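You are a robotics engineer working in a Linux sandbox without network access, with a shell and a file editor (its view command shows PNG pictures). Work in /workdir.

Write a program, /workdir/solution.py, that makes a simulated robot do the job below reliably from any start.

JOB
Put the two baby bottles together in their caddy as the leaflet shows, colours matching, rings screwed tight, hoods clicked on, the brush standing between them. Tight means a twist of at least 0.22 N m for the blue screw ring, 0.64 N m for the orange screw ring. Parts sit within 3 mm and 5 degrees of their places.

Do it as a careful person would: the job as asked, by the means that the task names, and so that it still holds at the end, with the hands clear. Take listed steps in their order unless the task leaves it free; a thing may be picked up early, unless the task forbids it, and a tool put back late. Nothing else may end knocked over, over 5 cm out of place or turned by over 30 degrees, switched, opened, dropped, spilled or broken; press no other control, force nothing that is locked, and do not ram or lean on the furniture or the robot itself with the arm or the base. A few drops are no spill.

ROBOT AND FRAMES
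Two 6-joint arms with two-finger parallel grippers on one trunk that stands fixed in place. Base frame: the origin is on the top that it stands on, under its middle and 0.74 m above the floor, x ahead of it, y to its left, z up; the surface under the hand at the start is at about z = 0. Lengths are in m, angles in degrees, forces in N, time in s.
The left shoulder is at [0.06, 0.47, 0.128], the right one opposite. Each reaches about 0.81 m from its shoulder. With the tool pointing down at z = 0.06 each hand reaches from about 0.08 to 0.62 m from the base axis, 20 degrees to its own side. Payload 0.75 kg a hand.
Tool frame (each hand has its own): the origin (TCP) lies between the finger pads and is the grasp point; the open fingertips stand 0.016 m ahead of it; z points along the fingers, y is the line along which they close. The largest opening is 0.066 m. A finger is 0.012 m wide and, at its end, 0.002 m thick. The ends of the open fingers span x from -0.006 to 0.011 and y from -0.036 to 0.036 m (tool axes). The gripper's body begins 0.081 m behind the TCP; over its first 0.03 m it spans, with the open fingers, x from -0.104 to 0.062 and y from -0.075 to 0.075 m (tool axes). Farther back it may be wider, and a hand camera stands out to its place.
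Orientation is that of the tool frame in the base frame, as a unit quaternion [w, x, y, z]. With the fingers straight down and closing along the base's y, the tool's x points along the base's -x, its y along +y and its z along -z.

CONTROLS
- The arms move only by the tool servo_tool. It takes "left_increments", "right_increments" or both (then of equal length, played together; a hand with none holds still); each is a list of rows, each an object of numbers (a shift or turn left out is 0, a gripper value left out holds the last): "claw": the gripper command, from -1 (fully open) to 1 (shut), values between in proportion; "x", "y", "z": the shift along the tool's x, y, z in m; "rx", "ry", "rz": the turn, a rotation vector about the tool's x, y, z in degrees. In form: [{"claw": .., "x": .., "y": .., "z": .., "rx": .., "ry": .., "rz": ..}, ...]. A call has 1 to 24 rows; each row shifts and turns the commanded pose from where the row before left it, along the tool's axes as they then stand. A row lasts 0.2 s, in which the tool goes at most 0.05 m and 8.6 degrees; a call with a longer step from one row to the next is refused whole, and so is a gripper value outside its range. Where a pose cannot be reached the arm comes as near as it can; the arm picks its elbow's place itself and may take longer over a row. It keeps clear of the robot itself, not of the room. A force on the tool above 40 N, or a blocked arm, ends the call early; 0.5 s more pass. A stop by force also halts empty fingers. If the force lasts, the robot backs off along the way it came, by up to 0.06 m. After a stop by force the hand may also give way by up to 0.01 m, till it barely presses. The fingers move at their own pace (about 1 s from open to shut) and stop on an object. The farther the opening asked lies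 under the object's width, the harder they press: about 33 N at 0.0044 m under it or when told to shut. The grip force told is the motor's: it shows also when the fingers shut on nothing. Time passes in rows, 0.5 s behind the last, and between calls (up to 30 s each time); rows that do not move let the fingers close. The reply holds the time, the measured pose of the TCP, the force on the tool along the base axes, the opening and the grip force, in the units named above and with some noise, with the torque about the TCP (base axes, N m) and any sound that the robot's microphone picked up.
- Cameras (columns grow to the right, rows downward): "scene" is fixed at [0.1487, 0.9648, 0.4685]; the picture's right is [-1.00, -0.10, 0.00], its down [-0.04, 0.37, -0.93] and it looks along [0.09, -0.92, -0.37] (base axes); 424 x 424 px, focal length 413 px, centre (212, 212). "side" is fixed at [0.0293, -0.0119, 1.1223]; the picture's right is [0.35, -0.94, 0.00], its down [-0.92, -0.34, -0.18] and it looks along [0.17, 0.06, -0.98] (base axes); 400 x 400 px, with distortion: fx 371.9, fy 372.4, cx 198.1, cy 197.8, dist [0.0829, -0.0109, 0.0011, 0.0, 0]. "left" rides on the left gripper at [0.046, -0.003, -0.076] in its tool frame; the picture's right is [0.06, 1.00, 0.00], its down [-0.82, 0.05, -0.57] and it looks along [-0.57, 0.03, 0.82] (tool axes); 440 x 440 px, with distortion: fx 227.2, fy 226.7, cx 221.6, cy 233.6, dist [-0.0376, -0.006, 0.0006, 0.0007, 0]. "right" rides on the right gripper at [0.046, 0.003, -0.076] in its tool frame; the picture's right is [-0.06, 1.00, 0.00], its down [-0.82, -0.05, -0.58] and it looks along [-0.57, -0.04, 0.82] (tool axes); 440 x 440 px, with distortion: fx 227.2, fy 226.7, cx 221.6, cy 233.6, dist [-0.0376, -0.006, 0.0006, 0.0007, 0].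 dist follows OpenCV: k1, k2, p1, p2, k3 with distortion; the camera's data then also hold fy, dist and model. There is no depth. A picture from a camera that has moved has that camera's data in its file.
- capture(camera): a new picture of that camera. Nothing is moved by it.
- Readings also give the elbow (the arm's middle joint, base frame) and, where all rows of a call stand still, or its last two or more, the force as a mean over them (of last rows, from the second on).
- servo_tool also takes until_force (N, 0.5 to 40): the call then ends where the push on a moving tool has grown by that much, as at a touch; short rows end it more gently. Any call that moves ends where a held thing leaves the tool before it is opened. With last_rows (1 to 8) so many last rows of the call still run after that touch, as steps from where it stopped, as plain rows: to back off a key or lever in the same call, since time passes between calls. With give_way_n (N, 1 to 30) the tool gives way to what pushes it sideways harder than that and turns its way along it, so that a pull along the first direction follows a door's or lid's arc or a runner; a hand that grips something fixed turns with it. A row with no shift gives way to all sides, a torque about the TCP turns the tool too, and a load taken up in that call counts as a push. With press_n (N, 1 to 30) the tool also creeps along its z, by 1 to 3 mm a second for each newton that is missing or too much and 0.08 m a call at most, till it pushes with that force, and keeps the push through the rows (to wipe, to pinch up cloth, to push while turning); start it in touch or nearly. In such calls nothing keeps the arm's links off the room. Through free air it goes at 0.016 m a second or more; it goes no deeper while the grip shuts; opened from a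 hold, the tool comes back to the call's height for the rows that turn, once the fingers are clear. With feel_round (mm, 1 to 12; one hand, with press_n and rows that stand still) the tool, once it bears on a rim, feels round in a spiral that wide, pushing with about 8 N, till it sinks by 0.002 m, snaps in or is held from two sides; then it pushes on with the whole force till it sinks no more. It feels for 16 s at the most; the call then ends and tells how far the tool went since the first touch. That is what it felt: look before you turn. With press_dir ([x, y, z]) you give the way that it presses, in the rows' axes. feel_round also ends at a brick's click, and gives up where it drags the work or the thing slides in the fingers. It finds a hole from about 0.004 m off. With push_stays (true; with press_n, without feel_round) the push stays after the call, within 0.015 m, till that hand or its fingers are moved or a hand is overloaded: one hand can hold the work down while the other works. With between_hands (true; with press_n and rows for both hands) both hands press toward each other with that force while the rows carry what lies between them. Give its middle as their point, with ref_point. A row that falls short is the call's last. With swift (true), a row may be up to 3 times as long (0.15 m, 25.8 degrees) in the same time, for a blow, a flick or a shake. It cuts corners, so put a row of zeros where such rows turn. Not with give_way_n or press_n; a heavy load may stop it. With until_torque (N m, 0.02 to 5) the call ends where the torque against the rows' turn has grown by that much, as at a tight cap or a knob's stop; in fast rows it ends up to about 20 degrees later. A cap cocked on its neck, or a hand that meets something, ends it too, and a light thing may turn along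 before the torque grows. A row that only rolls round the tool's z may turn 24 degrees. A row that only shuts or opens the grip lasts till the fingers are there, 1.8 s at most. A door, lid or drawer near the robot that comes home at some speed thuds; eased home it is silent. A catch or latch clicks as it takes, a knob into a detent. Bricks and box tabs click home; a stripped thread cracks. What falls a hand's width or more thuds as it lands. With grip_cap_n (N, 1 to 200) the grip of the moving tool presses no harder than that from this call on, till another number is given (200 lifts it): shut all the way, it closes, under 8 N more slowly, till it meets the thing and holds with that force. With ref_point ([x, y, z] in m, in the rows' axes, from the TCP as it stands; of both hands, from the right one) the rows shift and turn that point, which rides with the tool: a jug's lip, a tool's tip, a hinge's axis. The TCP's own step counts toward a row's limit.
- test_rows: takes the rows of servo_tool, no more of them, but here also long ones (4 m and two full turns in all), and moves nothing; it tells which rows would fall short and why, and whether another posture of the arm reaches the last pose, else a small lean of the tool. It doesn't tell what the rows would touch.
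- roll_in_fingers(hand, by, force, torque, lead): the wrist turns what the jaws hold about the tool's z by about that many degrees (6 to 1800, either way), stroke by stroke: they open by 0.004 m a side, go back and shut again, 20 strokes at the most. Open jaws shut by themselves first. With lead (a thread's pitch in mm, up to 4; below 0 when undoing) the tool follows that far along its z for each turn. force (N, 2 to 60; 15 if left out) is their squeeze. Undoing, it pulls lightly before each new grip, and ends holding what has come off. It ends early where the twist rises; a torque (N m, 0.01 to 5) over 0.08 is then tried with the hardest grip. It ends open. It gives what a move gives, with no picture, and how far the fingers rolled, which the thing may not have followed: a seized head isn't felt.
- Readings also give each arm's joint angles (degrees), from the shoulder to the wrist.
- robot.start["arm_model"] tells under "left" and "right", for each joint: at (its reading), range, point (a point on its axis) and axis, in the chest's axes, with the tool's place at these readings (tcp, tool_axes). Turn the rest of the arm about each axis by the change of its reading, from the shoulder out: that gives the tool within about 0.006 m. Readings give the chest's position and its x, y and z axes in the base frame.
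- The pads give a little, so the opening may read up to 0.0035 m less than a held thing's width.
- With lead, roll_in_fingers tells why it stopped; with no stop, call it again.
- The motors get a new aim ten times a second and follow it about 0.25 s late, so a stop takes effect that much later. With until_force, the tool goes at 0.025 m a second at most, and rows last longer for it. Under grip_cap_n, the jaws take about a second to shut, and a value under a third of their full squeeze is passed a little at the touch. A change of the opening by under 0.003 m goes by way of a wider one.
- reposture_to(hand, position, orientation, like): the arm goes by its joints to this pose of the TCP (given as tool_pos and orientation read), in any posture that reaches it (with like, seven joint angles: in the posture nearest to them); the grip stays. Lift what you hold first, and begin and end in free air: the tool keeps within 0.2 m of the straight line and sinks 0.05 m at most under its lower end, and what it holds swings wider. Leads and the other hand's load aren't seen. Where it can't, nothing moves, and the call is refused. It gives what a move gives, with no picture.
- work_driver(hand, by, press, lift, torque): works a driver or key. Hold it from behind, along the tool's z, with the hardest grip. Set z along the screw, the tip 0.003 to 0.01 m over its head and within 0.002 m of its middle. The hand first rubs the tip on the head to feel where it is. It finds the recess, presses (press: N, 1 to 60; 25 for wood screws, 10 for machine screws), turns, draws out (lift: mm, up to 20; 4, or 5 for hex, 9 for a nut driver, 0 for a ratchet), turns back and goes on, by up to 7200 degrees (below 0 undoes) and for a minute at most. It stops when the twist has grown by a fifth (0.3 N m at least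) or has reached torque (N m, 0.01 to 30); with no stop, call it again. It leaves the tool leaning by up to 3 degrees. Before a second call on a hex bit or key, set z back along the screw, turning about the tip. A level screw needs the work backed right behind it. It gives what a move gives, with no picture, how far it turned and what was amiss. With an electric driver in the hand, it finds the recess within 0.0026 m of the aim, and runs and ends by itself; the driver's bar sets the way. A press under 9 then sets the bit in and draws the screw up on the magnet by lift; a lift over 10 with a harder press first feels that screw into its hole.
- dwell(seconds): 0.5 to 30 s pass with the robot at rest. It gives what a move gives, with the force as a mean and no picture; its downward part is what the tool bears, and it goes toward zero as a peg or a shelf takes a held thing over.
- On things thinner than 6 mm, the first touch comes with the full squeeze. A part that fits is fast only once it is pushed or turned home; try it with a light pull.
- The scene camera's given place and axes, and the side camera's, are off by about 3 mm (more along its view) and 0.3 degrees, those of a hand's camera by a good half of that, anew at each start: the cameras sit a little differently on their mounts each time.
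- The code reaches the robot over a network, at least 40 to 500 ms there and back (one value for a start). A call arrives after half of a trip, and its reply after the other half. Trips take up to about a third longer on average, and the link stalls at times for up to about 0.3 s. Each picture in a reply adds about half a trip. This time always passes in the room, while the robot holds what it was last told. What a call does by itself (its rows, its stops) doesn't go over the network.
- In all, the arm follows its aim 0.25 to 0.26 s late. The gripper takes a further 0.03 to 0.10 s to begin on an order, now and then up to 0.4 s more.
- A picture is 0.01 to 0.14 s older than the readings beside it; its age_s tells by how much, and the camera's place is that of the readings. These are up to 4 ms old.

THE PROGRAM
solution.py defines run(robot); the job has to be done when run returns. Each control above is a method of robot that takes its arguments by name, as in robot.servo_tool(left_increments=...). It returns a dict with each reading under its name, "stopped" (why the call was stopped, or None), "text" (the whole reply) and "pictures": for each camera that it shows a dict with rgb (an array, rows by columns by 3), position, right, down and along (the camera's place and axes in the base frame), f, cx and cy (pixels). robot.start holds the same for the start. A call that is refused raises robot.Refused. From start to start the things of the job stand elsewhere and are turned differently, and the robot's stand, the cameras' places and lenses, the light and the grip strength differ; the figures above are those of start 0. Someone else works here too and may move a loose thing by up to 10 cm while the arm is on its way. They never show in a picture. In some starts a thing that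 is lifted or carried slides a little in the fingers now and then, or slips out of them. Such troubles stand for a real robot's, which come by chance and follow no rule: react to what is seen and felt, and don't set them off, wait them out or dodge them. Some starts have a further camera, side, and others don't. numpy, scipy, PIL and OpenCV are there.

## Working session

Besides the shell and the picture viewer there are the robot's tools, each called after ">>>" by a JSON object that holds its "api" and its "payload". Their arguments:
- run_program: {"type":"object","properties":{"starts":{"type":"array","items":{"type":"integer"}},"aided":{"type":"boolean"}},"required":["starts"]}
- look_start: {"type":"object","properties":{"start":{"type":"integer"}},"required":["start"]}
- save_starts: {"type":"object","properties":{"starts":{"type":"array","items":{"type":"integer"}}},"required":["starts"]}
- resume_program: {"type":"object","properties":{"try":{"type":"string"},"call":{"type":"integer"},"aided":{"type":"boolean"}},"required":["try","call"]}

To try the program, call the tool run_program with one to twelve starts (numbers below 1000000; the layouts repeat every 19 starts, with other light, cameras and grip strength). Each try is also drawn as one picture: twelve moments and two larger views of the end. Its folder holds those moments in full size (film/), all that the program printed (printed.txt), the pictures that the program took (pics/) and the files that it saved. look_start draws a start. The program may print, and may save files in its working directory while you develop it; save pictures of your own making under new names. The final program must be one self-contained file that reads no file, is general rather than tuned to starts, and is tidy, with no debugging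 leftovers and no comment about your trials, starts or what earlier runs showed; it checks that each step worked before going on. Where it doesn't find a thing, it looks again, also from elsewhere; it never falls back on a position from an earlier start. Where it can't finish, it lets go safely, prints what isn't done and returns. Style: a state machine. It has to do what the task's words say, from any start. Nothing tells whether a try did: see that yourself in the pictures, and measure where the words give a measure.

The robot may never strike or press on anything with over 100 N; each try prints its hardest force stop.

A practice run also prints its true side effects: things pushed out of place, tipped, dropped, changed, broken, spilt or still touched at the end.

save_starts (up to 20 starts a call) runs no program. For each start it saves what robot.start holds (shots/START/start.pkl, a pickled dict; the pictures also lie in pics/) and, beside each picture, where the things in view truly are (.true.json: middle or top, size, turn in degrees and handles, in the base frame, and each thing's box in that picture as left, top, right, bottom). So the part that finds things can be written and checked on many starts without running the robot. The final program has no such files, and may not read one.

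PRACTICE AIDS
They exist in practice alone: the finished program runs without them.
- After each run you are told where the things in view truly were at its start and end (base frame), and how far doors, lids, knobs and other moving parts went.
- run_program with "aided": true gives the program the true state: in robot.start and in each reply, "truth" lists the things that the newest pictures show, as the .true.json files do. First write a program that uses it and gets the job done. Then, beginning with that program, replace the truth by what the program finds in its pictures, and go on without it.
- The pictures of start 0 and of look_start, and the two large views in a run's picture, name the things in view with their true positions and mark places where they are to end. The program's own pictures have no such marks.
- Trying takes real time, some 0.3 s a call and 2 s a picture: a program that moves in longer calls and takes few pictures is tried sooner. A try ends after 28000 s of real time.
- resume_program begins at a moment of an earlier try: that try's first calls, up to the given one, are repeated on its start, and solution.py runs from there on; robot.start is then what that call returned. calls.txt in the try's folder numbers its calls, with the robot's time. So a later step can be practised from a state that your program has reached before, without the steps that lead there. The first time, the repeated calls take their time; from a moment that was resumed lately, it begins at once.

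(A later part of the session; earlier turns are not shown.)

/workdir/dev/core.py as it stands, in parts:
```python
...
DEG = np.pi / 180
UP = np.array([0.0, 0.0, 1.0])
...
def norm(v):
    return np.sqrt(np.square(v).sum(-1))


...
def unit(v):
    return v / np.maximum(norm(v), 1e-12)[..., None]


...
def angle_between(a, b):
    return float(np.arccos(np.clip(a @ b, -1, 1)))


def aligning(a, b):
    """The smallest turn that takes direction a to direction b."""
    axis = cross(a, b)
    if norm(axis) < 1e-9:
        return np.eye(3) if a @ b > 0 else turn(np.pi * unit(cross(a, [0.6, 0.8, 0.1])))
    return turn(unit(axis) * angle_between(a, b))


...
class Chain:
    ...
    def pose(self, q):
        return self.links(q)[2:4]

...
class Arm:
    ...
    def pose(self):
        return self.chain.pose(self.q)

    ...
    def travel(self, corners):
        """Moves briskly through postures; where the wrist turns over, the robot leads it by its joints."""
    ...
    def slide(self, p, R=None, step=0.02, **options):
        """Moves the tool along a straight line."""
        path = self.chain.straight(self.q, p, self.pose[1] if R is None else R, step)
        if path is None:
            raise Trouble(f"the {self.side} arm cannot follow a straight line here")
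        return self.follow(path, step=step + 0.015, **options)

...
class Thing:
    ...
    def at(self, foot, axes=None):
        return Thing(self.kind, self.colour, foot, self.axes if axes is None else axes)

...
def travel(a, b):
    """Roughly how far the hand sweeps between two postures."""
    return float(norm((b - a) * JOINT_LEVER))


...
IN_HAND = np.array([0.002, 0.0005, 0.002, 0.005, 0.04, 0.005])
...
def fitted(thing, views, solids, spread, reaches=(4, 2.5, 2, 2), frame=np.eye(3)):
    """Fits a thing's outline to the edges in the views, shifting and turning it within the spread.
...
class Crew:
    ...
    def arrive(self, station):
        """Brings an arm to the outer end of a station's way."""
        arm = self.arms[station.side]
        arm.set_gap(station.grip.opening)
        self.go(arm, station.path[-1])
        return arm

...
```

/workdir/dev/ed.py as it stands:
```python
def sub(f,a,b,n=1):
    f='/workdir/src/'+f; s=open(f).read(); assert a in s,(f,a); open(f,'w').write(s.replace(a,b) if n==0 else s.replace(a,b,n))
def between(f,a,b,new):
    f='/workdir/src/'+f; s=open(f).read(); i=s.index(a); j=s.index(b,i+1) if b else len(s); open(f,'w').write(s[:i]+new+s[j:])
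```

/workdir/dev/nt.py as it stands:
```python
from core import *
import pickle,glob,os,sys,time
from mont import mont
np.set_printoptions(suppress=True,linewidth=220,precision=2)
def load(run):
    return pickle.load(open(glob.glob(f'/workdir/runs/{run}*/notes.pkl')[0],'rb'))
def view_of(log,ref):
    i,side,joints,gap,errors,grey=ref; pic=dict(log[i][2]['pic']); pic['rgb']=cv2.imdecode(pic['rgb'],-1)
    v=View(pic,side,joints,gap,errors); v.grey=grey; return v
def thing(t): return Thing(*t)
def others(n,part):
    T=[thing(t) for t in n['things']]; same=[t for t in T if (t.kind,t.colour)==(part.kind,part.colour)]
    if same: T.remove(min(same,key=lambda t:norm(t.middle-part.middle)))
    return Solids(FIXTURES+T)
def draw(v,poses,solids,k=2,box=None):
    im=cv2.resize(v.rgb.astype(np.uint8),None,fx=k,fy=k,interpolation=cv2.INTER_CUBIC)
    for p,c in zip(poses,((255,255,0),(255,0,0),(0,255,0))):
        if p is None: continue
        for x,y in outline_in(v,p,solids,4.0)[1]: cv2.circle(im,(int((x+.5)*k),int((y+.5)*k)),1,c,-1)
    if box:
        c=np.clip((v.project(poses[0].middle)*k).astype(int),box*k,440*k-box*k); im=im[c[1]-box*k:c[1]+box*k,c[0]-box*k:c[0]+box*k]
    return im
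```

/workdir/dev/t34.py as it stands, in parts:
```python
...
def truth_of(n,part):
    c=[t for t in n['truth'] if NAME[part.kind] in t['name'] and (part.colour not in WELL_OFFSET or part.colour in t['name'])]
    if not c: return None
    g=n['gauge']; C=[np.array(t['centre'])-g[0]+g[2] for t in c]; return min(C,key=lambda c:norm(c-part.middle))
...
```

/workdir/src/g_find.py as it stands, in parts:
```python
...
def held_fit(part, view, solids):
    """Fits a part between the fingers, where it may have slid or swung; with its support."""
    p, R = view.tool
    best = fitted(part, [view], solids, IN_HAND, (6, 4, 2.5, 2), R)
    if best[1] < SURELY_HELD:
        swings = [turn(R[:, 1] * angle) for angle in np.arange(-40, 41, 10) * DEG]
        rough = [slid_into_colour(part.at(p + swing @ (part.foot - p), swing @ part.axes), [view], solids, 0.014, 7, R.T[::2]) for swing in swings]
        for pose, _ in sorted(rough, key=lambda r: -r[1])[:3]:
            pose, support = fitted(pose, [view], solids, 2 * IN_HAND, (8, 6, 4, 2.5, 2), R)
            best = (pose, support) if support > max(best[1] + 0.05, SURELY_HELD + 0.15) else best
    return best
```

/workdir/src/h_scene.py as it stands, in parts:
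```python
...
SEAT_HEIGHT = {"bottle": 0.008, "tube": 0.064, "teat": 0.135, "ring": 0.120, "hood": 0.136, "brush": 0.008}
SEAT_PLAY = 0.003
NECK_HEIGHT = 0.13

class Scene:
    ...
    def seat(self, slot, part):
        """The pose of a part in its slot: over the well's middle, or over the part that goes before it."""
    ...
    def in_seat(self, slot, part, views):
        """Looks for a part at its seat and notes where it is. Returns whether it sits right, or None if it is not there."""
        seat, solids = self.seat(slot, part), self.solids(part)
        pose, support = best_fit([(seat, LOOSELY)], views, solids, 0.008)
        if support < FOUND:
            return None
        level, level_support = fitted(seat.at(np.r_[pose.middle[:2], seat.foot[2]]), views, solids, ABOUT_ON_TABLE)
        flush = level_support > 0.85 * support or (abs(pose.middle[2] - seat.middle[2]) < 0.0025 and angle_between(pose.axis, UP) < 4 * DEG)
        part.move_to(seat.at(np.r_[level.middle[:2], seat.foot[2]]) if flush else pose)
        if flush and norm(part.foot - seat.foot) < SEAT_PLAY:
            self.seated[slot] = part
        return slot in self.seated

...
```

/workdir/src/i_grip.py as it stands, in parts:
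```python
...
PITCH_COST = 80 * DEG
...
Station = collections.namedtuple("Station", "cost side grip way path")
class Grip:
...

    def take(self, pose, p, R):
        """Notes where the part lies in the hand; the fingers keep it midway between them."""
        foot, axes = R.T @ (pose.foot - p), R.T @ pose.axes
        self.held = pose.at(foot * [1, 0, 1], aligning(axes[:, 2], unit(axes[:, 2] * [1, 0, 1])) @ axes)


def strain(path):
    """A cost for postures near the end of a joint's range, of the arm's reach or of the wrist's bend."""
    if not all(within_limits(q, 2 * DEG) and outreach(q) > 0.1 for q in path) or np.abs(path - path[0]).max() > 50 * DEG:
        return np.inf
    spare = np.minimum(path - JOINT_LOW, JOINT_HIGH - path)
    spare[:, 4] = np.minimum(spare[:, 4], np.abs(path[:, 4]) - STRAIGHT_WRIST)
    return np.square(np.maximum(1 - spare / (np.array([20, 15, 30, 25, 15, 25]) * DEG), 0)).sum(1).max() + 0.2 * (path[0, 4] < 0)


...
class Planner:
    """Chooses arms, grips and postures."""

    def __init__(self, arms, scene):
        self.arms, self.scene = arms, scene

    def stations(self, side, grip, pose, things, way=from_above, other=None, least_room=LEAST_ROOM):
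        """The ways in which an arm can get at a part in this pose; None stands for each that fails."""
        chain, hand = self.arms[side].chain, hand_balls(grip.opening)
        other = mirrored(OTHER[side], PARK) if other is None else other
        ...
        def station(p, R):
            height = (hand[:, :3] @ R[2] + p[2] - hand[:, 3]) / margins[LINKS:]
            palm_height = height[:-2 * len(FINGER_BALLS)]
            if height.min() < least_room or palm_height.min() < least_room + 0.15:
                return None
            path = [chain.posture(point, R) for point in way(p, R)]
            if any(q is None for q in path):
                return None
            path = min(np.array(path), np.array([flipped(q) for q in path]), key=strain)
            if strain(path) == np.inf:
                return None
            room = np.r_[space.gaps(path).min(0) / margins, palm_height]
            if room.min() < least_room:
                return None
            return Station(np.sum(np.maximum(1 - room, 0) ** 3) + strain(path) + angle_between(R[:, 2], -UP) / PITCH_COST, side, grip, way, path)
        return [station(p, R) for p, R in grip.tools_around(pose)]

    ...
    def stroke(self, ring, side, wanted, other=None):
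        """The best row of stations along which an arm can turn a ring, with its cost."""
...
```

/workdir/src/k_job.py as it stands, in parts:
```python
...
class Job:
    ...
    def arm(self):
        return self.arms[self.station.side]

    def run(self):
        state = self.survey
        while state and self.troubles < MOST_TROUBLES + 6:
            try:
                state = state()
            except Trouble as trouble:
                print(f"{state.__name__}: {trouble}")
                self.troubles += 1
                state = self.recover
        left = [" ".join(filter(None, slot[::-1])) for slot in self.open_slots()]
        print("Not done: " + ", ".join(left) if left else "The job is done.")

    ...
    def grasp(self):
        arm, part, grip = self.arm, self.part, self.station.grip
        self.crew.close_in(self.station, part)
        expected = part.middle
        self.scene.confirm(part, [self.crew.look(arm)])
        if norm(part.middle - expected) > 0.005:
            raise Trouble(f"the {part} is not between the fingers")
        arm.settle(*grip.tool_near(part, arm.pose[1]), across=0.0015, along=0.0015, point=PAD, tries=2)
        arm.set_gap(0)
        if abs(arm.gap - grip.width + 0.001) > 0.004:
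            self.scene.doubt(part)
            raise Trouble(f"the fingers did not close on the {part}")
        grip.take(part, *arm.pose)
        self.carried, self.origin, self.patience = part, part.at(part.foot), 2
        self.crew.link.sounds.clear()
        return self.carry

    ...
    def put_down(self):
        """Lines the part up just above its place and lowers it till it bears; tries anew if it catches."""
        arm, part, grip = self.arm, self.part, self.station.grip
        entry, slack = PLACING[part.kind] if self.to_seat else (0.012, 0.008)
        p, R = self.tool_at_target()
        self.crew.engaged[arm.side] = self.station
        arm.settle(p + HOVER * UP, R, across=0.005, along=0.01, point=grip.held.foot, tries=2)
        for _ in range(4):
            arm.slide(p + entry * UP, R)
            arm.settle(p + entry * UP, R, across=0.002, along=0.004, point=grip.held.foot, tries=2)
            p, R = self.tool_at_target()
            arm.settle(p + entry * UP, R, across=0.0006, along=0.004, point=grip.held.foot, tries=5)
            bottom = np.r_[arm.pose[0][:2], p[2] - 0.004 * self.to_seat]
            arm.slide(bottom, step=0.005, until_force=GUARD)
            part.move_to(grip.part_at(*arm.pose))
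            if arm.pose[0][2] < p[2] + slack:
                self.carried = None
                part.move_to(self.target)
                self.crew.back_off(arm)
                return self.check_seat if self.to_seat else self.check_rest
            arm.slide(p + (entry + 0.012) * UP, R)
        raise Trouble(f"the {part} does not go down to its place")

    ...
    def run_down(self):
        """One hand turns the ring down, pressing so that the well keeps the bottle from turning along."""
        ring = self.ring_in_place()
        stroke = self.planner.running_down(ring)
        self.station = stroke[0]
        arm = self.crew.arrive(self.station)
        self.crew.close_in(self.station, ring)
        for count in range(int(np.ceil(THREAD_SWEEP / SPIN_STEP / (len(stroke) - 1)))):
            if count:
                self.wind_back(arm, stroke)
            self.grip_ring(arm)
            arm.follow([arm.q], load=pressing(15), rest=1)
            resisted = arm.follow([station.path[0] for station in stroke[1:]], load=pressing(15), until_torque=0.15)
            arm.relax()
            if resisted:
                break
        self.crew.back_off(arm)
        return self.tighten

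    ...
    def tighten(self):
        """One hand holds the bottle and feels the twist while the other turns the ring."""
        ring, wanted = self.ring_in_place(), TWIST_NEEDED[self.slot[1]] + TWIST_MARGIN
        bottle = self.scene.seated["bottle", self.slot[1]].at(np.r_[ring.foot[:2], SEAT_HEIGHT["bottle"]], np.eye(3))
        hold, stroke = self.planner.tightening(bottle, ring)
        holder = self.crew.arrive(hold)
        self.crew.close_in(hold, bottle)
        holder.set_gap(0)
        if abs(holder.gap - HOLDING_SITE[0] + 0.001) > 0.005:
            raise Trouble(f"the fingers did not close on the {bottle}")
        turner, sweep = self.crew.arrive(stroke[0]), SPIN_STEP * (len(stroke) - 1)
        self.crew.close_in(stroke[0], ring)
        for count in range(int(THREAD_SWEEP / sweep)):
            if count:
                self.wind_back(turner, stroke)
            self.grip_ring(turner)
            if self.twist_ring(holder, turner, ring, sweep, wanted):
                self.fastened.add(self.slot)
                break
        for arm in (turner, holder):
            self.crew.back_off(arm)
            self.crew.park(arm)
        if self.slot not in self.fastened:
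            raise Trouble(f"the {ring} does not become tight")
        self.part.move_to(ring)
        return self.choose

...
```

```bash
cd /workdir/runs; awk '/plan cream teat right/{f=1} f' 030_start13/out.txt | grep -v "caddy\|^recover\|^choose" | cut -c1-200 | sed -n '1,19p'; cd ../dev; python3 - <<'E'
from nt import *
log,notes=load('030_start13')
for i,(n,k,r) in enumerate(log):
    if 'out of reach' in r['text']: print(i,r['right_tool_pos'],r['right_joint angles'],len(k['right_increments']),[l for l in r['text'].splitlines() if 'out of reach' in l][0][:400]); break
E
```

```text
  plan cream teat right tilt 0 cost 0.8 seat [187.4, -348.9, 22.6]
approach  [call 229 pic 59 t=405 real 733] ('teat', 'orange')
    confirm pic 60 sup 0.00
    confirm pic 62 sup 0.00
  TROUBLE the cream teat is not where it was
search  [call 239 pic 62 t=428 real 765] ('teat', 'orange')
  plan cream teat right tilt -10 cost 1.1 seat [190.0, -430.7, 21.8]
approach  [call 255 pic 70 t=461 real 821] ('teat', 'orange')
    confirm pic 71 sup 0.78 shift [0.7, 2.7, 1.6] err [2.6, 0.0, 1.3] tilt 0.0/0
grasp  [call 258 pic 71 t=472 real 835] ('teat', 'orange')
    260 right hand out of reach, approached as far as the arm can: row 1 (row 1: the arm would meet the robot's body; short by 0.005 m and 0.0 degrees)
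  TROUBLE right arm: out of reach
  plan cream teat right tilt -10 cost 0.9 seat [190.7, -428.1, 23.3]
approach  [call 263 pic 71 t=479 real 845] ('teat', 'orange')
    confirm pic 72 sup 0.80 shift [-0.3, -0.0, 0.7] err [2.3, 0.0, 2.0] tilt 0.0/0
grasp  [call 266 pic 72 t=483 real 851] ('teat', 'orange')
    268 right hand out of reach, approached as far as the arm can: row 1 (row 1: the arm would meet the robot's body; short by 0.005 m and 0.0 degrees)
  TROUBLE right arm: out of reach
  plan cream teat right tilt -10 cost 0.9 seat [190.4, -428.1, 24.0]
259 [0.1965, -0.4385, 0.0478] [23.2, -23.9, 0.0, 151.5, -8.1, 62.1, -5.0] 5 right hand out of reach, approached as far as the arm can: row 1 (row 1: the arm would meet the robot's body; short by 0.005 m and 0.0 degrees)
```

```bash
cd /workdir/runs; awk '/^tighten/{n++} n==2' 030_start18/out.txt | grep "twist" | awk '{printf "%s/%s ", $3,$4}' | cut -c1-900; echo; grep -A1 "^run_down" 030_start18/out.txt | grep -v twist| cut -c1-80;  awk '/^tighten/{n++} n==1' 030_start12/out.txt | grep "twist" | awk '{printf "%s/%s ", $3,$4}' | cut -c1-500; echo; for k in 4 12 14 15 16 17 18; do awk '/plan .* (hood|brush)/{printf "\n%s %s %s %s: ",$2,$3,$4,$6} /plan .* (hood|brush)/{f=1} f&&/lowered/{printf "left %s fo %s%s%s ",$6,$9,$10,$11} f&&/in_seat/{printf "sup %s %s %s ",$5,$(NF-1),$NF} f&&/seated off/{printf "off %s%s",$3,$4}' 030_start$k/out.txt; done; grep -h -B3 STOP 030_start*/out.txt | grep -B3 "force on" | grep -E "^(grasp|put_down|run_down|tighten|click)" | awk '{print $1,$(NF-1)}' | sort | uniq -c
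```

```text
-0.11/0.04 -0.09/0.07 -0.14/0.09 -0.11/0.06 -0.02/0.09 -0.08/0.1 -0.09/0.09 -0.1/0.15 -0.03/0.11 -0.08/0.13 -0.06/0.12 -0.01/0.1 -0.07/0.13 0.02/0.02 -0.09/0.13 -0.04/0.1 -0.01/0.11 -0.03/0.03 -0.02/0.08 -0.03/0.09 0.01/0.08 -0.07/0.16 0.01/0.09 0.0/0.08 -0.09/0.14 -0.03/0.11 -0.06/0.13 -0.11/0.05 -0.14/0.08 -0.08/0.06 -0.08/0.11 -0.07/0.04 -0.02/0.1 -0.08/0.1 0.0/0.11 0.01/0.09 0.01/0.1 -0.01/0.11 -0.06/0.11 -0.06/0.13 0.0/0.06 -0.09/0.11 -0.07/0.04 -0.05/0.07 0.0/0.06 -0.03/0.1 -0.04/0.12 -0.07/0.12 -0.09/0.09 -0.04/0.12 -0.07/0.07 -0.03/0.07 -0.04/0.13 -0.08/0.04 -0.09/0.09 0.01/0.11 -0.01/0.1 -0.01/0.05 -0.01/0.06 0.02/0.09 -0.06/0.1 -0.1/0.14 -0.25/0.34 -0.43/0.55 -0.54/0.69 -0.6/0.72 -0.78/0.9 -0.45/0.51 -0.13/0.13 -0.7/0.69 -0.84/0.88 -1.0/1.02 

run_down  [call 236 pic 58 t=411 real 692] ('ring', 'blue')
tighten  [call 261 pic 58 t=476 real 829] ('ring', 'blue')
--
run_down  [call 318 pic 64 t=580 real 1045] ('ring', 'orange')
tighten  [call 339 pic 64 t=644 real 1175] ('ring', 'orange')
-0.02/0.06 -0.08/0.11 -0.05/0.04 -0.07/0.05 -0.03/0.12 -0.02/0.11 -0.01/0.05 -0.03/0.08 -0.02/0.1 0.0/0.06 -0.02/0.06 -0.07/0.1 -0.07/0.07 0.03/-0.02 -0.05/0.04 -0.05/0.08 -0.07/0.12 -0.07/0.07 -0.06/0.06 -0.06/0.06 -0.02/0.01 -0.06/0.08 -0.05/0.1 0.0/0.1 -0.04/0.09 -0.04/0.1 0.01/-0.05 -0.03/0.05 -0.07/0.02 -0.05/0.05 -0.05/0.06 -0.07/0.1 0.05/0.1 -0.02/0.09 -0.11/0.15 -0.12/0.2 -0.17/0.21 -0.26/0.27 -0.19/0.31 -0.28/0.33 -0.31/0.37 


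blue hood left 0: left -1.4 fo [0.1,0.2,-1.4] sup 0.67 tilt 1.1/0 off [1.0,-1.7,
orange hood right -10: left -0.8 fo [0.1,1.3,-0.8] sup 0.70 tilt 1.3/0 off [0.1,-0.3,
purple brush left 0: left -0.5 fo [0.5,-0.8,-0.4] sup 0.69 tilt 1.2/0 off [-0.1,0.1,
blue hood left 0: left -0.9 fo [0.8,0.7,-0.9] sup 0.66 tilt 1.2/0 off [0.3,1.1,
orange hood right 0: left -1.2 fo [0.0,1.3,-1.2] sup 0.59 tilt 1.6/0 off [0.7,1.4,
purple brush right -75: left 0.5 fo [0.9,-0.6,0.3] sup 0.78 tilt 0.6/0 off [1.0,0.1,
blue hood left 0: left -0.5 fo [0.6,-1.1,-0.5] sup 0.64 tilt 1.1/0 off [-0.3,0.0,
orange hood right 0: left -1.6 fo [1.0,0.9,-1.6] sup 0.52 tilt 0.7/0 off [0.1,0.2,
purple brush right -10: left -0.7 fo [0.5,-0.4,-0.7] sup 0.55 tilt 0.5/0 off [-0.1,0.2,
blue hood left 0: 
blue hood left 0: left -0.9 fo [-0.9,0.4,-0.9] sup 0.67 tilt 1.1/0 off [-1.0,-1.1,
orange hood right 0: left -0.5 fo [0.7,1.6,-0.5] sup 0.62 tilt 1.1/0 off [1.2,0.5,
purple brush right -10: left 21.7 fo [2.1,7.8,21.8] left -0.4 fo [-0.7,2.2,-0.4] sup 0.77 tilt 1.2/0 off [-0.1,-0.4,
blue hood left -10: left -0.3 fo [0.6,-1.1,-0.2] sup 0.70 tilt 1.0/0 off [-0.5,0.2,
orange hood right 0: left -0.3 fo [0.6,1.1,-0.3] sup 0.64 tilt 0.8/0 off [-0.1,-0.1,
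purple brush right -60: left 0.2 fo [0.5,-0.0,0.1] sup 0.78 tilt 0.6/0 off [-0.1,0.8,
blue hood left 0: 
blue hood left 0: left -1.8 fo [0.3,0.2,-1.8] sup 0.65 tilt 1.3/0 off [0.4,-0.2,
orange hood right 0: left -1.1 fo [0.5,2.3,-1.1] sup 0.60 tilt 1.2/0 off [0.5,0.9,
purple brush right -10: left 0.1 fo [-0.1,3.0,0.1] sup 0.65 tilt 1.8/0 off [2.3,-0.2,
blue hood left 0: left -1.0 fo [0.8,0.0,-1.0] sup 0.59 tilt 1.2/0 off [0.5,-0.4,
orange hood right 0: left -1.5 fo [-0.4,0.4,-1.5] sup 0.58 tilt 1.4/0 off [0.5,-0.4,
purple brush right 0: left 0.5 fo [-0.0,0.7,0.5] sup 0.67 tilt 1.9/0 off [1.8,-0.8,
```

```bash
cd /workdir/dev; export OMP_NUM_THREADS=1 OPENBLAS_NUM_THREADS=1; cat > t35.py <<'E'
from t34 import *
log,notes=load('030_start13'); N=[n for n in notes if n['kind']=='held' and n['part'][0]=='teat']; ims=[]
for n in N[:1]+N[2:3]:
    v=view_of(log,n['views'][0]); part=thing(n['part']); so=others(n,part); c=truth_of(n,part); tr=part.at(part.foot+c-part.middle)
    ims.append(draw(v,[part,thing(n['fit']),tr],so,3,100)); R=v.tool[1]; print(R.T@(c-part.middle)*1000)
    for dz in np.arange(-2,14,2):
        p,s=fitted(part.at(part.foot+R[:,2]*dz/1000),[v],so,IN_HAND,(6,4,2.5,2),R); print(dz,R.T@(p.middle-part.middle)*1000,'%.2f'%s,end=' | ')
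    print()
cv2.imwrite('/workdir/v/a.png',np.hstack(ims)[...,::-1])
E
python3 t35.py
```

```text
[-1.01 -1.    5.89]
-2 [0.59 0.02 0.05] 0.18 | 0 [ 0.58 -0.69  2.03] 0.23 | 2 [ 1.04 -1.51  3.08] 0.46 | 4 [ 0.82 -1.6   3.95] 0.61 | 6 [ 0.39 -1.42  4.85] 0.56 | 8 [-0.3  -1.1   6.44] 0.50 | 10 [-0.84 -0.77  8.02] 0.39 | 12 [-0.72 -0.56 10.61] 0.28 | 
[-1.34 -0.5   2.09]
-2 [-0.11 -1.46 -0.42] 0.63 | 0 [-0.3  -1.52 -0.05] 0.65 | 2 [-0.52 -1.47  0.35] 0.63 | 4 [-1.12 -1.08  1.79] 0.43 | 6 [-1.79 -0.85  3.75] 0.28 | 8 [-1.7  -0.91  7.77] 0.16 | 10 [-0.46 -0.17  9.9 ] 0.07 | 12 [-0.39 -0.19 11.07] 0.06 | 
```

View /workdir/v/a.png

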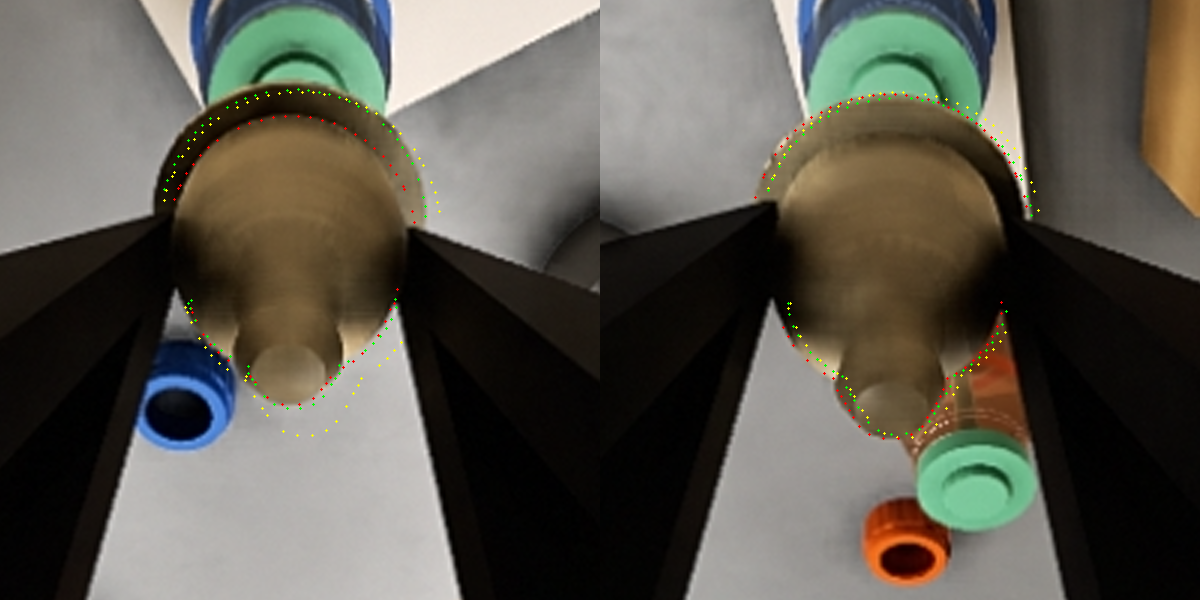

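```bash
cd /workdir/dev; export OMP_NUM_THREADS=1 OPENBLAS_NUM_THREADS=1; python3 - <<'E'
from ed import *
sub('g_find.py','''    best = fitted(part, [view], solids, IN_HAND, (6, 4, 2.5, 2), R)
''','''    downward = R @ (-R[2] * [1, 0, 1])
    slid = [fitted(part.at(part.foot + by * downward), [view], solids, IN_HAND, (6, 4, 2.5, 2), R) for by in (0, 0.003, 0.006, 0.009)]
    best = max(slid, key=lambda fit: fit[1] + 0.08 * (fit is slid[0]))
''')
between('i_grip.py','    def take(','\n\ndef strain','''    def take(self, pose, p, R):
        """Notes where the part lies in the hand."""
        self.held = pose.at(R.T @ (pose.foot - p), R.T @ pose.axes)

    def centre(self):
        """Closing fingers bring the part midway between them."""
        axis = self.held.axis
        self.held = self.held.at(self.held.foot * [1, 0, 1], aligning(axis, unit(axis * [1, 0, 1])) @ self.held.axes)
''')
sub('k_job.py','''        grip.take(part, *arm.pose)
''','''        grip.take(part, *arm.pose)
        grip.centre()
''')
sub('i_grip.py','''        self.arms, self.scene = arms, scene
''','''        self.arms, self.scene, self.failed = arms, scene, []
''')
sub('i_grip.py','''            return Station(np.sum(np.maximum(1 - room, 0) ** 3) + strain(path) + angle_between(R[:, 2], -UP) / PITCH_COST, side, grip, way, path)
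''','''            cost = np.sum(np.maximum(1 - room, 0) ** 3) + strain(path) + angle_between(R[:, 2], -UP) / PITCH_COST
            cost += sum(np.exp(-(travel(path[0], other.path[0]) / 0.12) ** 2) for other in self.failed if other.side == side)
            return Station(cost, side, grip, way, path)
''')
sub('i_grip.py','''for other in self.failed if other.side == side''','''for bad in self.failed if bad.side == side''')
sub('i_grip.py','travel(path[0], other.path[0])','travel(path[0], bad.path[0])')
sub('i_grip.py','"""Chooses arms, grips and postures."""','"""Chooses arms, grips and postures, away from the stations at which a step has failed."""')
sub('k_job.py','''                self.troubles += 1
''','''                self.troubles += 1
                self.planner.failed += [self.station] * (state not in (self.search, self.choose, self.recover) and self.station is not None)
''')
sub('k_job.py','''        holder = self.crew.arrive(hold)
''','''        self.station = hold
        holder = self.crew.arrive(hold)
''')
sub('k_job.py','''        turner, sweep = self.crew''','''        self.station = stroke[0]
        turner, sweep = self.crew''')
sub('k_job.py','''        for _ in range(4):
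            arm.slide(p + entry''','''        for attempt in range(4):
            arm.slide(p + entry''')
sub('k_job.py','p[2] + slack:','p[2] + slack + 0.0007 * attempt:')
sub('h_scene.py','SEAT_PLAY = 0.003\n','')
sub('h_scene.py','norm(part.foot - seat.foot) < SEAT_PLAY','norm(part.foot - seat.foot) < (0.003 if part.kind == "teat" else 0.005)')
E
sh build.sh; cat > t39.py <<'E'
from t34 import *
R=[]
for run in sys.argv[1:]:
    log,notes=load(run); row=[]
    for n in [n for n in notes if n['kind']=='held']:
        v=view_of(log,n['views'][0]); part=thing(n['part']); so=others(n,part); c=truth_of(n,part)
        if c is None: continue
        p,s=held_fit(part,v,so); old=thing(n['fit'])
        if norm(p.middle-old.middle)>.0005: print(run,part,'old',(old.middle-c)*1000,'new',(p.middle-c)*1000,'%.2f'%s)
        T=v.tool[1]; row.append(((T.T@(p.middle-v.tool[0]))[1]*1000,(T.T@p.axis)[1]/DEG,v.side=='left'))
    row=np.array(row); print(run,'y,roll left',np.median(row[row[:,2]==1,:2],0),row[row[:,2]==1,:2].std(0),'right',np.median(row[row[:,2]==0,:2],0),row[row[:,2]==0,:2].std(0))
E
(python3 t39.py 030_start13 030_start4 030_start12 030_start14 > /tmp/a.txt 2>&1 & python3 t39.py 030_start15 030_start16 030_start17 030_start18 >/tmp/b.txt 2>&1; wait); cat /tmp/a.txt /tmp/b.txt | head -30
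```

```text
030_start13 cream teat old [-3.81  2.37 -5.52] new [ 1.99 -0.47  2.24] 0.62
030_start13 y,roll left [-1.24  0.2 ] [0.36 0.15] right [-0.04  0.21] [0.3  0.22]
030_start4 y,roll left [ 0.2  -0.01] [0.15 0.08] right [0.27 0.05] [0.38 0.17]
030_start12 y,roll left [ 0.02 -0.01] [0.23 0.07] right [-0.67 -0.02] [0.29 0.12]
030_start14 y,roll left [ 0.23 -0.08] [0.23 0.08] right [0.56 0.05] [0.38 0.09]
030_start15 y,roll left [-0.62 -0.05] [0.6  0.11] right [-0.47 -0.02] [0.49 0.07]
030_start16 y,roll left [-0.23  0.05] [0.31 0.04] right [-0.29  0.03] [0.6  0.11]
030_start17 y,roll left [0.35 0.02] [0.5  0.12] right [-0.25  0.07] [0.29 0.1 ]
030_start18 y,roll left [0.48 0.01] [0.18 0.16] right [-0.17  0.01] [0.39 0.09]
```

```bash
cd /workdir; ls; ls src dev runs | head -120; wc -l src/*.py dev/core.py
```

```text
dev
pics
runs
shots
solution.py
src
start0
v
dev:
__pycache__
build.sh
core.py
data.py
debug.py
ed.py
harness.py
hist.py
jarm.py
kin.py
lay.py
mk.sh
mont.py
nt.py
plot.py
smoke.py
t1.py
t10.py
t11.py
t12.py
t13.py
t14.py
t15.py
t16.py
t17.py
t18.py
t19.py
t2.py
t20.py
t21.py
t22.py
t23.py
t24.py
t25.py
t26.py
t27.py
t28.py
t29.py
t3.py
t30.py
t31.py
t32.py
t33.py
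t34.py
t35.py
t36.py
t37.py
t38.py
t39.py
t4.py
t5.py
t6.py
t7.py
t8.py
t9.py
vis.py
xh.py

runs:
003_start0
004_start0
004_start1
004_start7
005_start0
005_start5
006_start0
007_start0
008_start0
009_start0
010_start0
011_start0
012_start0
013_start0
014_start0
015_start0
016_start0
017_start0
017_start1
017_start2
018_start0
019_start0
020_start0
021_start0
022_start0
023_start0
024_start6
024_start7
025_start38
025_start39
025_start40
025_start41
025_start46
025_start48
025_start50
025_start52
025_start54
025_start56
026_start0
027_start0
027_start1
027_start2
027_start3
028_start10
028_start11
028_start12
028_start13
028_start14
028_start15
028_start4
028_start5
028_start6
028_start7
028_start8
028_start9
029_start10
029_start11
029_start4
029_start5
029_start6
    81 src/a_head.py
   281 src/b_arm.py
   213 src/c_shapes.py
   117 src/d_space.py
    98 src/e_view.py
   193 src/f_calib.py
   178 src/g_find.py
   193 src/h_scene.py
   232 src/i_grip.py
    99 src/j_crew.py
   358 src/k_job.py
  2043 dev/core.py
  4086 total
```

```bash
cd /workdir; cat src/k_job.py
```

```text
# ------------------------------------------------------------------------------ the state machine

MOST_TROUBLES = 30
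MOST_FETCHES = 8
# For each part: from how far above its seat it is guided, and how high it may stay when it is home.
PLACING = {"bottle": (0.030, 0.007), "tube": (0.013, 0.0035), "teat": (0.011, 0.003), "ring": (0.026, 0.006),
           "hood": (0.016, 0.004), "brush": (0.030, 0.007)}
TWIST_NEEDED = {"blue": 0.22, "orange": 0.64}
TWIST_MARGIN = 0.1
TIGHT_RING_HEIGHT = 0.116
THREAD_SWEEP = 590 * DEG


def pressing(force, twist=0.0):
    """The load of a tool that presses down and twists clockwise."""
    return np.array([0, 0, -force, 0, 0, -twist], float)


class Job:
    """Each state is a method that does one thing, checks it and returns the next state."""

    def __init__(self, robot):
        self.crew = Crew(robot)
        self.arms, self.scene = self.crew.arms, self.crew.scene
        self.planner = Planner(self.arms, self.scene)
        self.fastened, self.fetches, self.troubles, self.rounds = set(), collections.Counter(), 0, 0
        self.slot = self.part = self.origin = self.target = self.station = self.carried = None
        self.to_seat, self.patience = False, 0

    @property
    def arm(self):
        return self.arms[self.station.side]

    def run(self):
        state = self.survey
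        while state and self.troubles < MOST_TROUBLES + 6:
            try:
                state = state()
            except Trouble as trouble:
                print(f"{state.__name__}: {trouble}")
                self.troubles += 1
                self.planner.failed += [self.station] * (state not in (self.search, self.choose, self.recover) and self.station is not None)
                state = self.recover
        left = [" ".join(filter(None, slot[::-1])) for slot in self.open_slots()]
        print("Not done: " + ", ".join(left) if left else "The job is done.")

    def open_slots(self):
        return [slot for slot in SLOTS if slot not in self.scene.seated or (slot[0] in ("ring", "hood") and slot not in self.fastened)]

    def close_views(self, part):
        return self.crew.views_from(self.arm, self.planner.viewpoints(part, self.station.side))

    # Finding the things.

    def survey(self):
        """Looks the table over with both arms, calibrates them on the caddy and finds everything."""
        self.rounds += 1
        views = [view for arm in self.arms.values() for view in self.crew.tour(arm, self.rounds - 1)]
        calibration = Calibration(views)
        if not calibration.solve():
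            raise Trouble("the caddy was not seen well enough")
        for side, arm in self.arms.items():
            arm.calibrate(calibration.errors[side])
        self.scene.caddy = calibration.caddy
        if not self.scene.take_stock(views):
            raise Trouble("not everything was found")
        return self.choose

    def search(self):
        """Looks for the parts in doubt, first with the arm that worked last."""
        self.rounds += 1
        views = []
        for side in (self.station.side, OTHER[self.station.side]) if self.station else SIDES:
            views += self.crew.tour(self.arms[side], self.rounds - 1)
            self.scene.track_caddy(views)
            if self.scene.take_stock(views):
                return self.choose
        raise Trouble("not found: " + (", ".join(map(str, self.scene.doubted)) or "the caddy, the stand or the leaflet"))

    def choose(self):
        """Takes up the first step of the leaflet that is not done."""
        if self.troubles >= MOST_TROUBLES:
            return self.finish
        if self.scene.caddy is None:
            return self.survey
        if not self.scene.known:
            return self.search
        if not self.open_slots():
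            return self.finish
        self.slot = self.open_slots()[0]
        self.fetches[self.slot] += 1
        if self.fetches[self.slot] > MOST_FETCHES:
            return self.finish
        if self.slot in self.scene.seated:
            self.part = self.scene.seated[self.slot]
            return self.run_down if self.part.kind == "ring" else self.click
        self.part = self.scene.part_for(self.slot)
        seat = self.scene.seat(self.slot, self.part)
        self.station, self.target = self.planner.fetching(self.part, seat)
        if not self.station:
            self.scene.doubt(self.part)
            raise Trouble(f"no arm can bring the {self.part} to its place")
        self.to_seat = self.target is seat
        return self.approach

    # Moving a part.

    def approach(self):
        """Brings the open hand over the part and makes sure that the part is still there."""
        part, expected = self.part, self.part.middle
        arm = self.crew.arrive(self.station)
        p, R = arm.pose
        if R[2, 2] > -0.8:
            arm.slide(p - 0.5 * HOVER * UP)
        if not self.scene.confirm(part, [self.crew.look(arm)]):
            if not self.scene.confirm(part, self.close_views(part)):
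                self.scene.doubt(part)
                raise Trouble(f"the {part} is not where it was")
            self.crew.arrive(self.station)
        return self.grasp if norm(part.middle - expected) < 0.006 else self.choose

    def grasp(self):
        arm, part, grip = self.arm, self.part, self.station.grip
        self.crew.close_in(self.station, part)
        expected = part.middle
        self.scene.confirm(part, [self.crew.look(arm)])
        if norm(part.middle - expected) > 0.005:
            raise Trouble(f"the {part} is not between the fingers")
        arm.settle(*grip.tool_near(part, arm.pose[1]), across=0.0015, along=0.0015, point=PAD, tries=2)
        arm.set_gap(0)
        if abs(arm.gap - grip.width + 0.001) > 0.004:
            self.scene.doubt(part)
            raise Trouble(f"the fingers did not close on the {part}")
        grip.take(part, *arm.pose)
        grip.centre()
        self.carried, self.origin, self.patience = part, part.at(part.foot), 2
        self.crew.link.sounds.clear()
        return self.carry

    def carry(self):
        """Lifts the part and takes it over its target, or over a free spot if this grip cannot get there."""
        arm, part, grip = self.arm, self.part, self.station.grip
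        if self.crew.engaged.pop(arm.side, None):
            p, R = arm.pose
            arm.reach_for(p + HOVER * UP, R)
        for target in [self.target, self.origin] + self.planner.rests(part):
            station = self.planner.nearest(self.planner.reachable(arm.side, grip, target, part, least_room=0.0))
            if station:
                self.station, self.target, self.to_seat = station, target, self.to_seat and target is self.target
                self.crew.go(arm, station.path[-1], part, grip)
                return self.put_down
        raise Trouble(f"there is no place to put the {part}")

    def tool_at_target(self):
        """Looks at the part in the hand and at the caddy; returns where the tool has to go."""
        arm, part, grip = self.arm, self.part, self.station.grip
        view = self.crew.look(arm)
        if arm.gap < EMPTY:
            raise Trouble(f"the {part} is no longer in the hand")
        pose, support = held_fit(grip.part_at(*view.tool), view, self.scene.solids(part))
        if support > GONE:
            grip.take(pose, *view.tool)
        part.move_to(grip.part_at(*view.tool))
        if self.to_seat:
            self.scene.track_caddy([view])
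            expected, self.target = self.target, self.scene.seat(self.slot, part)
            if self.scene.caddy_lost:
                self.target, self.to_seat = self.origin, False
            if norm(self.target.foot - expected.foot) > 0.01:
                raise Trouble("the caddy is not where it was")
        return grip.tool_near(self.target, arm.chain.pose(self.station.path[0])[1])

    def put_down(self):
        """Lines the part up just above its place and lowers it till it bears; tries anew if it catches."""
        arm, part, grip = self.arm, self.part, self.station.grip
        entry, slack = PLACING[part.kind] if self.to_seat else (0.012, 0.008)
        p, R = self.tool_at_target()
        self.crew.engaged[arm.side] = self.station
        arm.settle(p + HOVER * UP, R, across=0.005, along=0.01, point=grip.held.foot, tries=2)
        for attempt in range(4):
            arm.slide(p + entry * UP, R)
            arm.settle(p + entry * UP, R, across=0.002, along=0.004, point=grip.held.foot, tries=2)
            p, R = self.tool_at_target()
            arm.settle(p + entry * UP, R, across=0.0006, along=0.004, point=grip.held.foot, tries=5)
            bottom = np.r_[arm.pose[0][:2], p[2] - 0.004 * self.to_seat]
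            arm.slide(bottom, step=0.005, until_force=GUARD)
            part.move_to(grip.part_at(*arm.pose))
            if arm.pose[0][2] < p[2] + slack + 0.0007 * attempt:
                self.carried = None
                part.move_to(self.target)
                self.crew.back_off(arm)
                return self.check_seat if self.to_seat else self.check_rest
            arm.slide(p + (entry + 0.012) * UP, R)
        raise Trouble(f"the {part} does not go down to its place")

    def check_rest(self):
        if not self.scene.confirm(self.part, self.close_views(self.part)):
            self.scene.doubt(self.part)
            raise Trouble(f"the {self.part} did not stay where it was put")
        return self.choose

    def check_seat(self):
        """A part that does not sit right stays a loose one, to be fetched and placed again."""
        part = self.part
        part.move_to(self.scene.seat(self.slot, part))
        views = self.close_views(part)
        self.scene.track_caddy(views)
        sits = self.scene.in_seat(self.slot, part, views)
        if sits is None:
            self.scene.doubt(part)
        if not sits:
            raise Trouble(f"the {part} does not sit in its place")
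        return self.choose

    # Fastening.

    def ring_in_place(self):
        return self.part.at(np.r_[self.part.centre_at(NECK_HEIGHT)[:2], TIGHT_RING_HEIGHT], np.eye(3))

    def wind_back(self, arm, stroke):
        """Takes the open hand back around the ring to the start of its stroke."""
        arm.set_gap(FULL_GAP)
        path = [station.path[0] for station in stroke]
        reached = int(np.argmin([travel(arm.q, q) for q in path]))
        arm.follow(path[reached::-1])
        arm.settle(*arm.chain.pose(path[0]), across=0.001, along=0.0015, point=PAD)

    def run_down(self):
        """One hand turns the ring down, pressing so that the well keeps the bottle from turning along."""
        ring = self.ring_in_place()
        stroke = self.planner.running_down(ring)
        self.station = stroke[0]
        arm = self.crew.arrive(self.station)
        self.crew.close_in(self.station, ring)
        for count in range(int(np.ceil(THREAD_SWEEP / SPIN_STEP / (len(stroke) - 1)))):
            if count:
                self.wind_back(arm, stroke)
            self.grip_ring(arm)
            arm.follow([arm.q], load=pressing(15), rest=1)
            resisted = arm.follow([station.path[0] for station in stroke[1:]], load=pressing(15), until_torque=0.15)
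            arm.relax()
            if resisted:
                break
        self.crew.back_off(arm)
        return self.tighten

    def grip_ring(self, arm):
        arm.set_gap(0)
        if abs(arm.gap - GRIP_SITE["ring"][0] + 0.001) > 0.005:
            raise Trouble(f"the fingers did not close on the {self.part}")

    def tighten(self):
        """One hand holds the bottle and feels the twist while the other turns the ring."""
        ring, wanted = self.ring_in_place(), TWIST_NEEDED[self.slot[1]] + TWIST_MARGIN
        bottle = self.scene.seated["bottle", self.slot[1]].at(np.r_[ring.foot[:2], SEAT_HEIGHT["bottle"]], np.eye(3))
        hold, stroke = self.planner.tightening(bottle, ring)
        self.station = hold
        holder = self.crew.arrive(hold)
        self.crew.close_in(hold, bottle)
        holder.set_gap(0)
        if abs(holder.gap - HOLDING_SITE[0] + 0.001) > 0.005:
            raise Trouble(f"the fingers did not close on the {bottle}")
        self.station = stroke[0]
        turner, sweep = self.crew.arrive(stroke[0]), SPIN_STEP * (len(stroke) - 1)
        self.crew.close_in(stroke[0], ring)
        for count in range(int(THREAD_SWEEP / sweep)):
            if count:
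                self.wind_back(turner, stroke)
            self.grip_ring(turner)
            if self.twist_ring(holder, turner, ring, sweep, wanted):
                self.fastened.add(self.slot)
                break
        for arm in (turner, holder):
            self.crew.back_off(arm)
            self.crew.park(arm)
        if self.slot not in self.fastened:
            raise Trouble(f"the {ring} does not become tight")
        self.part.move_to(ring)
        return self.choose

    def twist_ring(self, holder, turner, ring, sweep, wanted):
        """Turns in small steps; returns whether the holding hand came to feel the wanted twist."""
        (p, R), held, unloaded = turner.pose, holder.q, holder.twist
        angle, twist = 0.0, 0.0
        while angle < sweep and twist < wanted:
            angle += (2 if twist > 0.1 else 4) * DEG
            swing = about_z(-angle)
            q = turner.chain.posture(ring.foot + swing @ (p - ring.foot), swing @ R, turner.q[4] < 0)
            if not within_limits(q, -3 * DEG):
                break
            if twist > 0.1:
                holder.follow([held], load=pressing(0, -twist), rest=0)
            turner.follow([q], load=pressing(4, twist))
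            twist = max(unloaded - holder.twist, 0.0)
        for share in (0.5, 0.0):
            holder.follow([held], load=pressing(0, -share * twist), rest=0)
            turner.follow([turner.q], load=pressing(0, share * twist), rest=1)
        return twist >= wanted

    def click(self):
        """Presses the hood down with the shut fingers until it is heard to snap on."""
        hood, link = self.part, self.crew.link
        if not link.heard("snap"):
            self.station = self.planner.nearest(self.planner.upright_stations(hood, (0.0, hood.shape.height + 0.003)))
            arm = self.crew.arrive(self.station)
            self.crew.close_in(self.station, hood)
            p, R = arm.pose
            touching = arm.chain.straight(arm.q, p - 0.004 * UP, R)
            for force in (4, 10, 18, 26):
                if touching and not link.heard("snap"):
                    arm.follow(touching, step=0.006, load=pressing(force))
            self.crew.back_off(arm)
        if not link.heard("snap"):
            del self.scene.seated[self.slot]
            raise Trouble(f"the {hood} did not click")
        self.fastened.add(self.slot)
        return self.choose

    # Ending.

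    def finish(self):
        for arm in self.arms.values():
            self.crew.park(arm)

    def recover(self):
        """Goes on with a part that is still in the hand, or puts it back; otherwise frees the hands and starts the step anew."""
        if self.carried and self.arm.gap > EMPTY:
            self.patience -= 1
            if self.patience < 0 or self.troubles >= MOST_TROUBLES:
                self.target, self.to_seat = self.origin, False
            return self.carry if self.patience > -3 else self.let_go
        lost, self.carried = self.carried, None
        over_seat = lost and self.to_seat and norm((self.station.grip.part_at(*self.arm.pose).middle - self.target.middle)[:2]) < 0.02
        for side in reversed(list(self.crew.engaged)):
            self.crew.back_off(self.arms[side])
        if over_seat:
            return self.check_seat
        if lost:
            self.scene.doubt(lost)
            lost.foot = None
        return self.choose

    def let_go(self):
        """Lowers a part that cannot be placed till it bears on something, and releases it there."""
        arm, part = self.arm, self.carried
        self.carried, self.crew.engaged[arm.side] = None, self.station
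        self.scene.doubt(part)
        pose = self.station.grip.part_at(*arm.pose)
        arm.slide(arm.pose[0] - UP * (pose.foot[2] - pose.shape.lowest(pose.axis)), step=0.005, until_force=GUARD)
        part.move_to(self.station.grip.part_at(*arm.pose))
        self.crew.back_off(arm)
        return self.choose


def run(robot):
    Job(robot).run()
```

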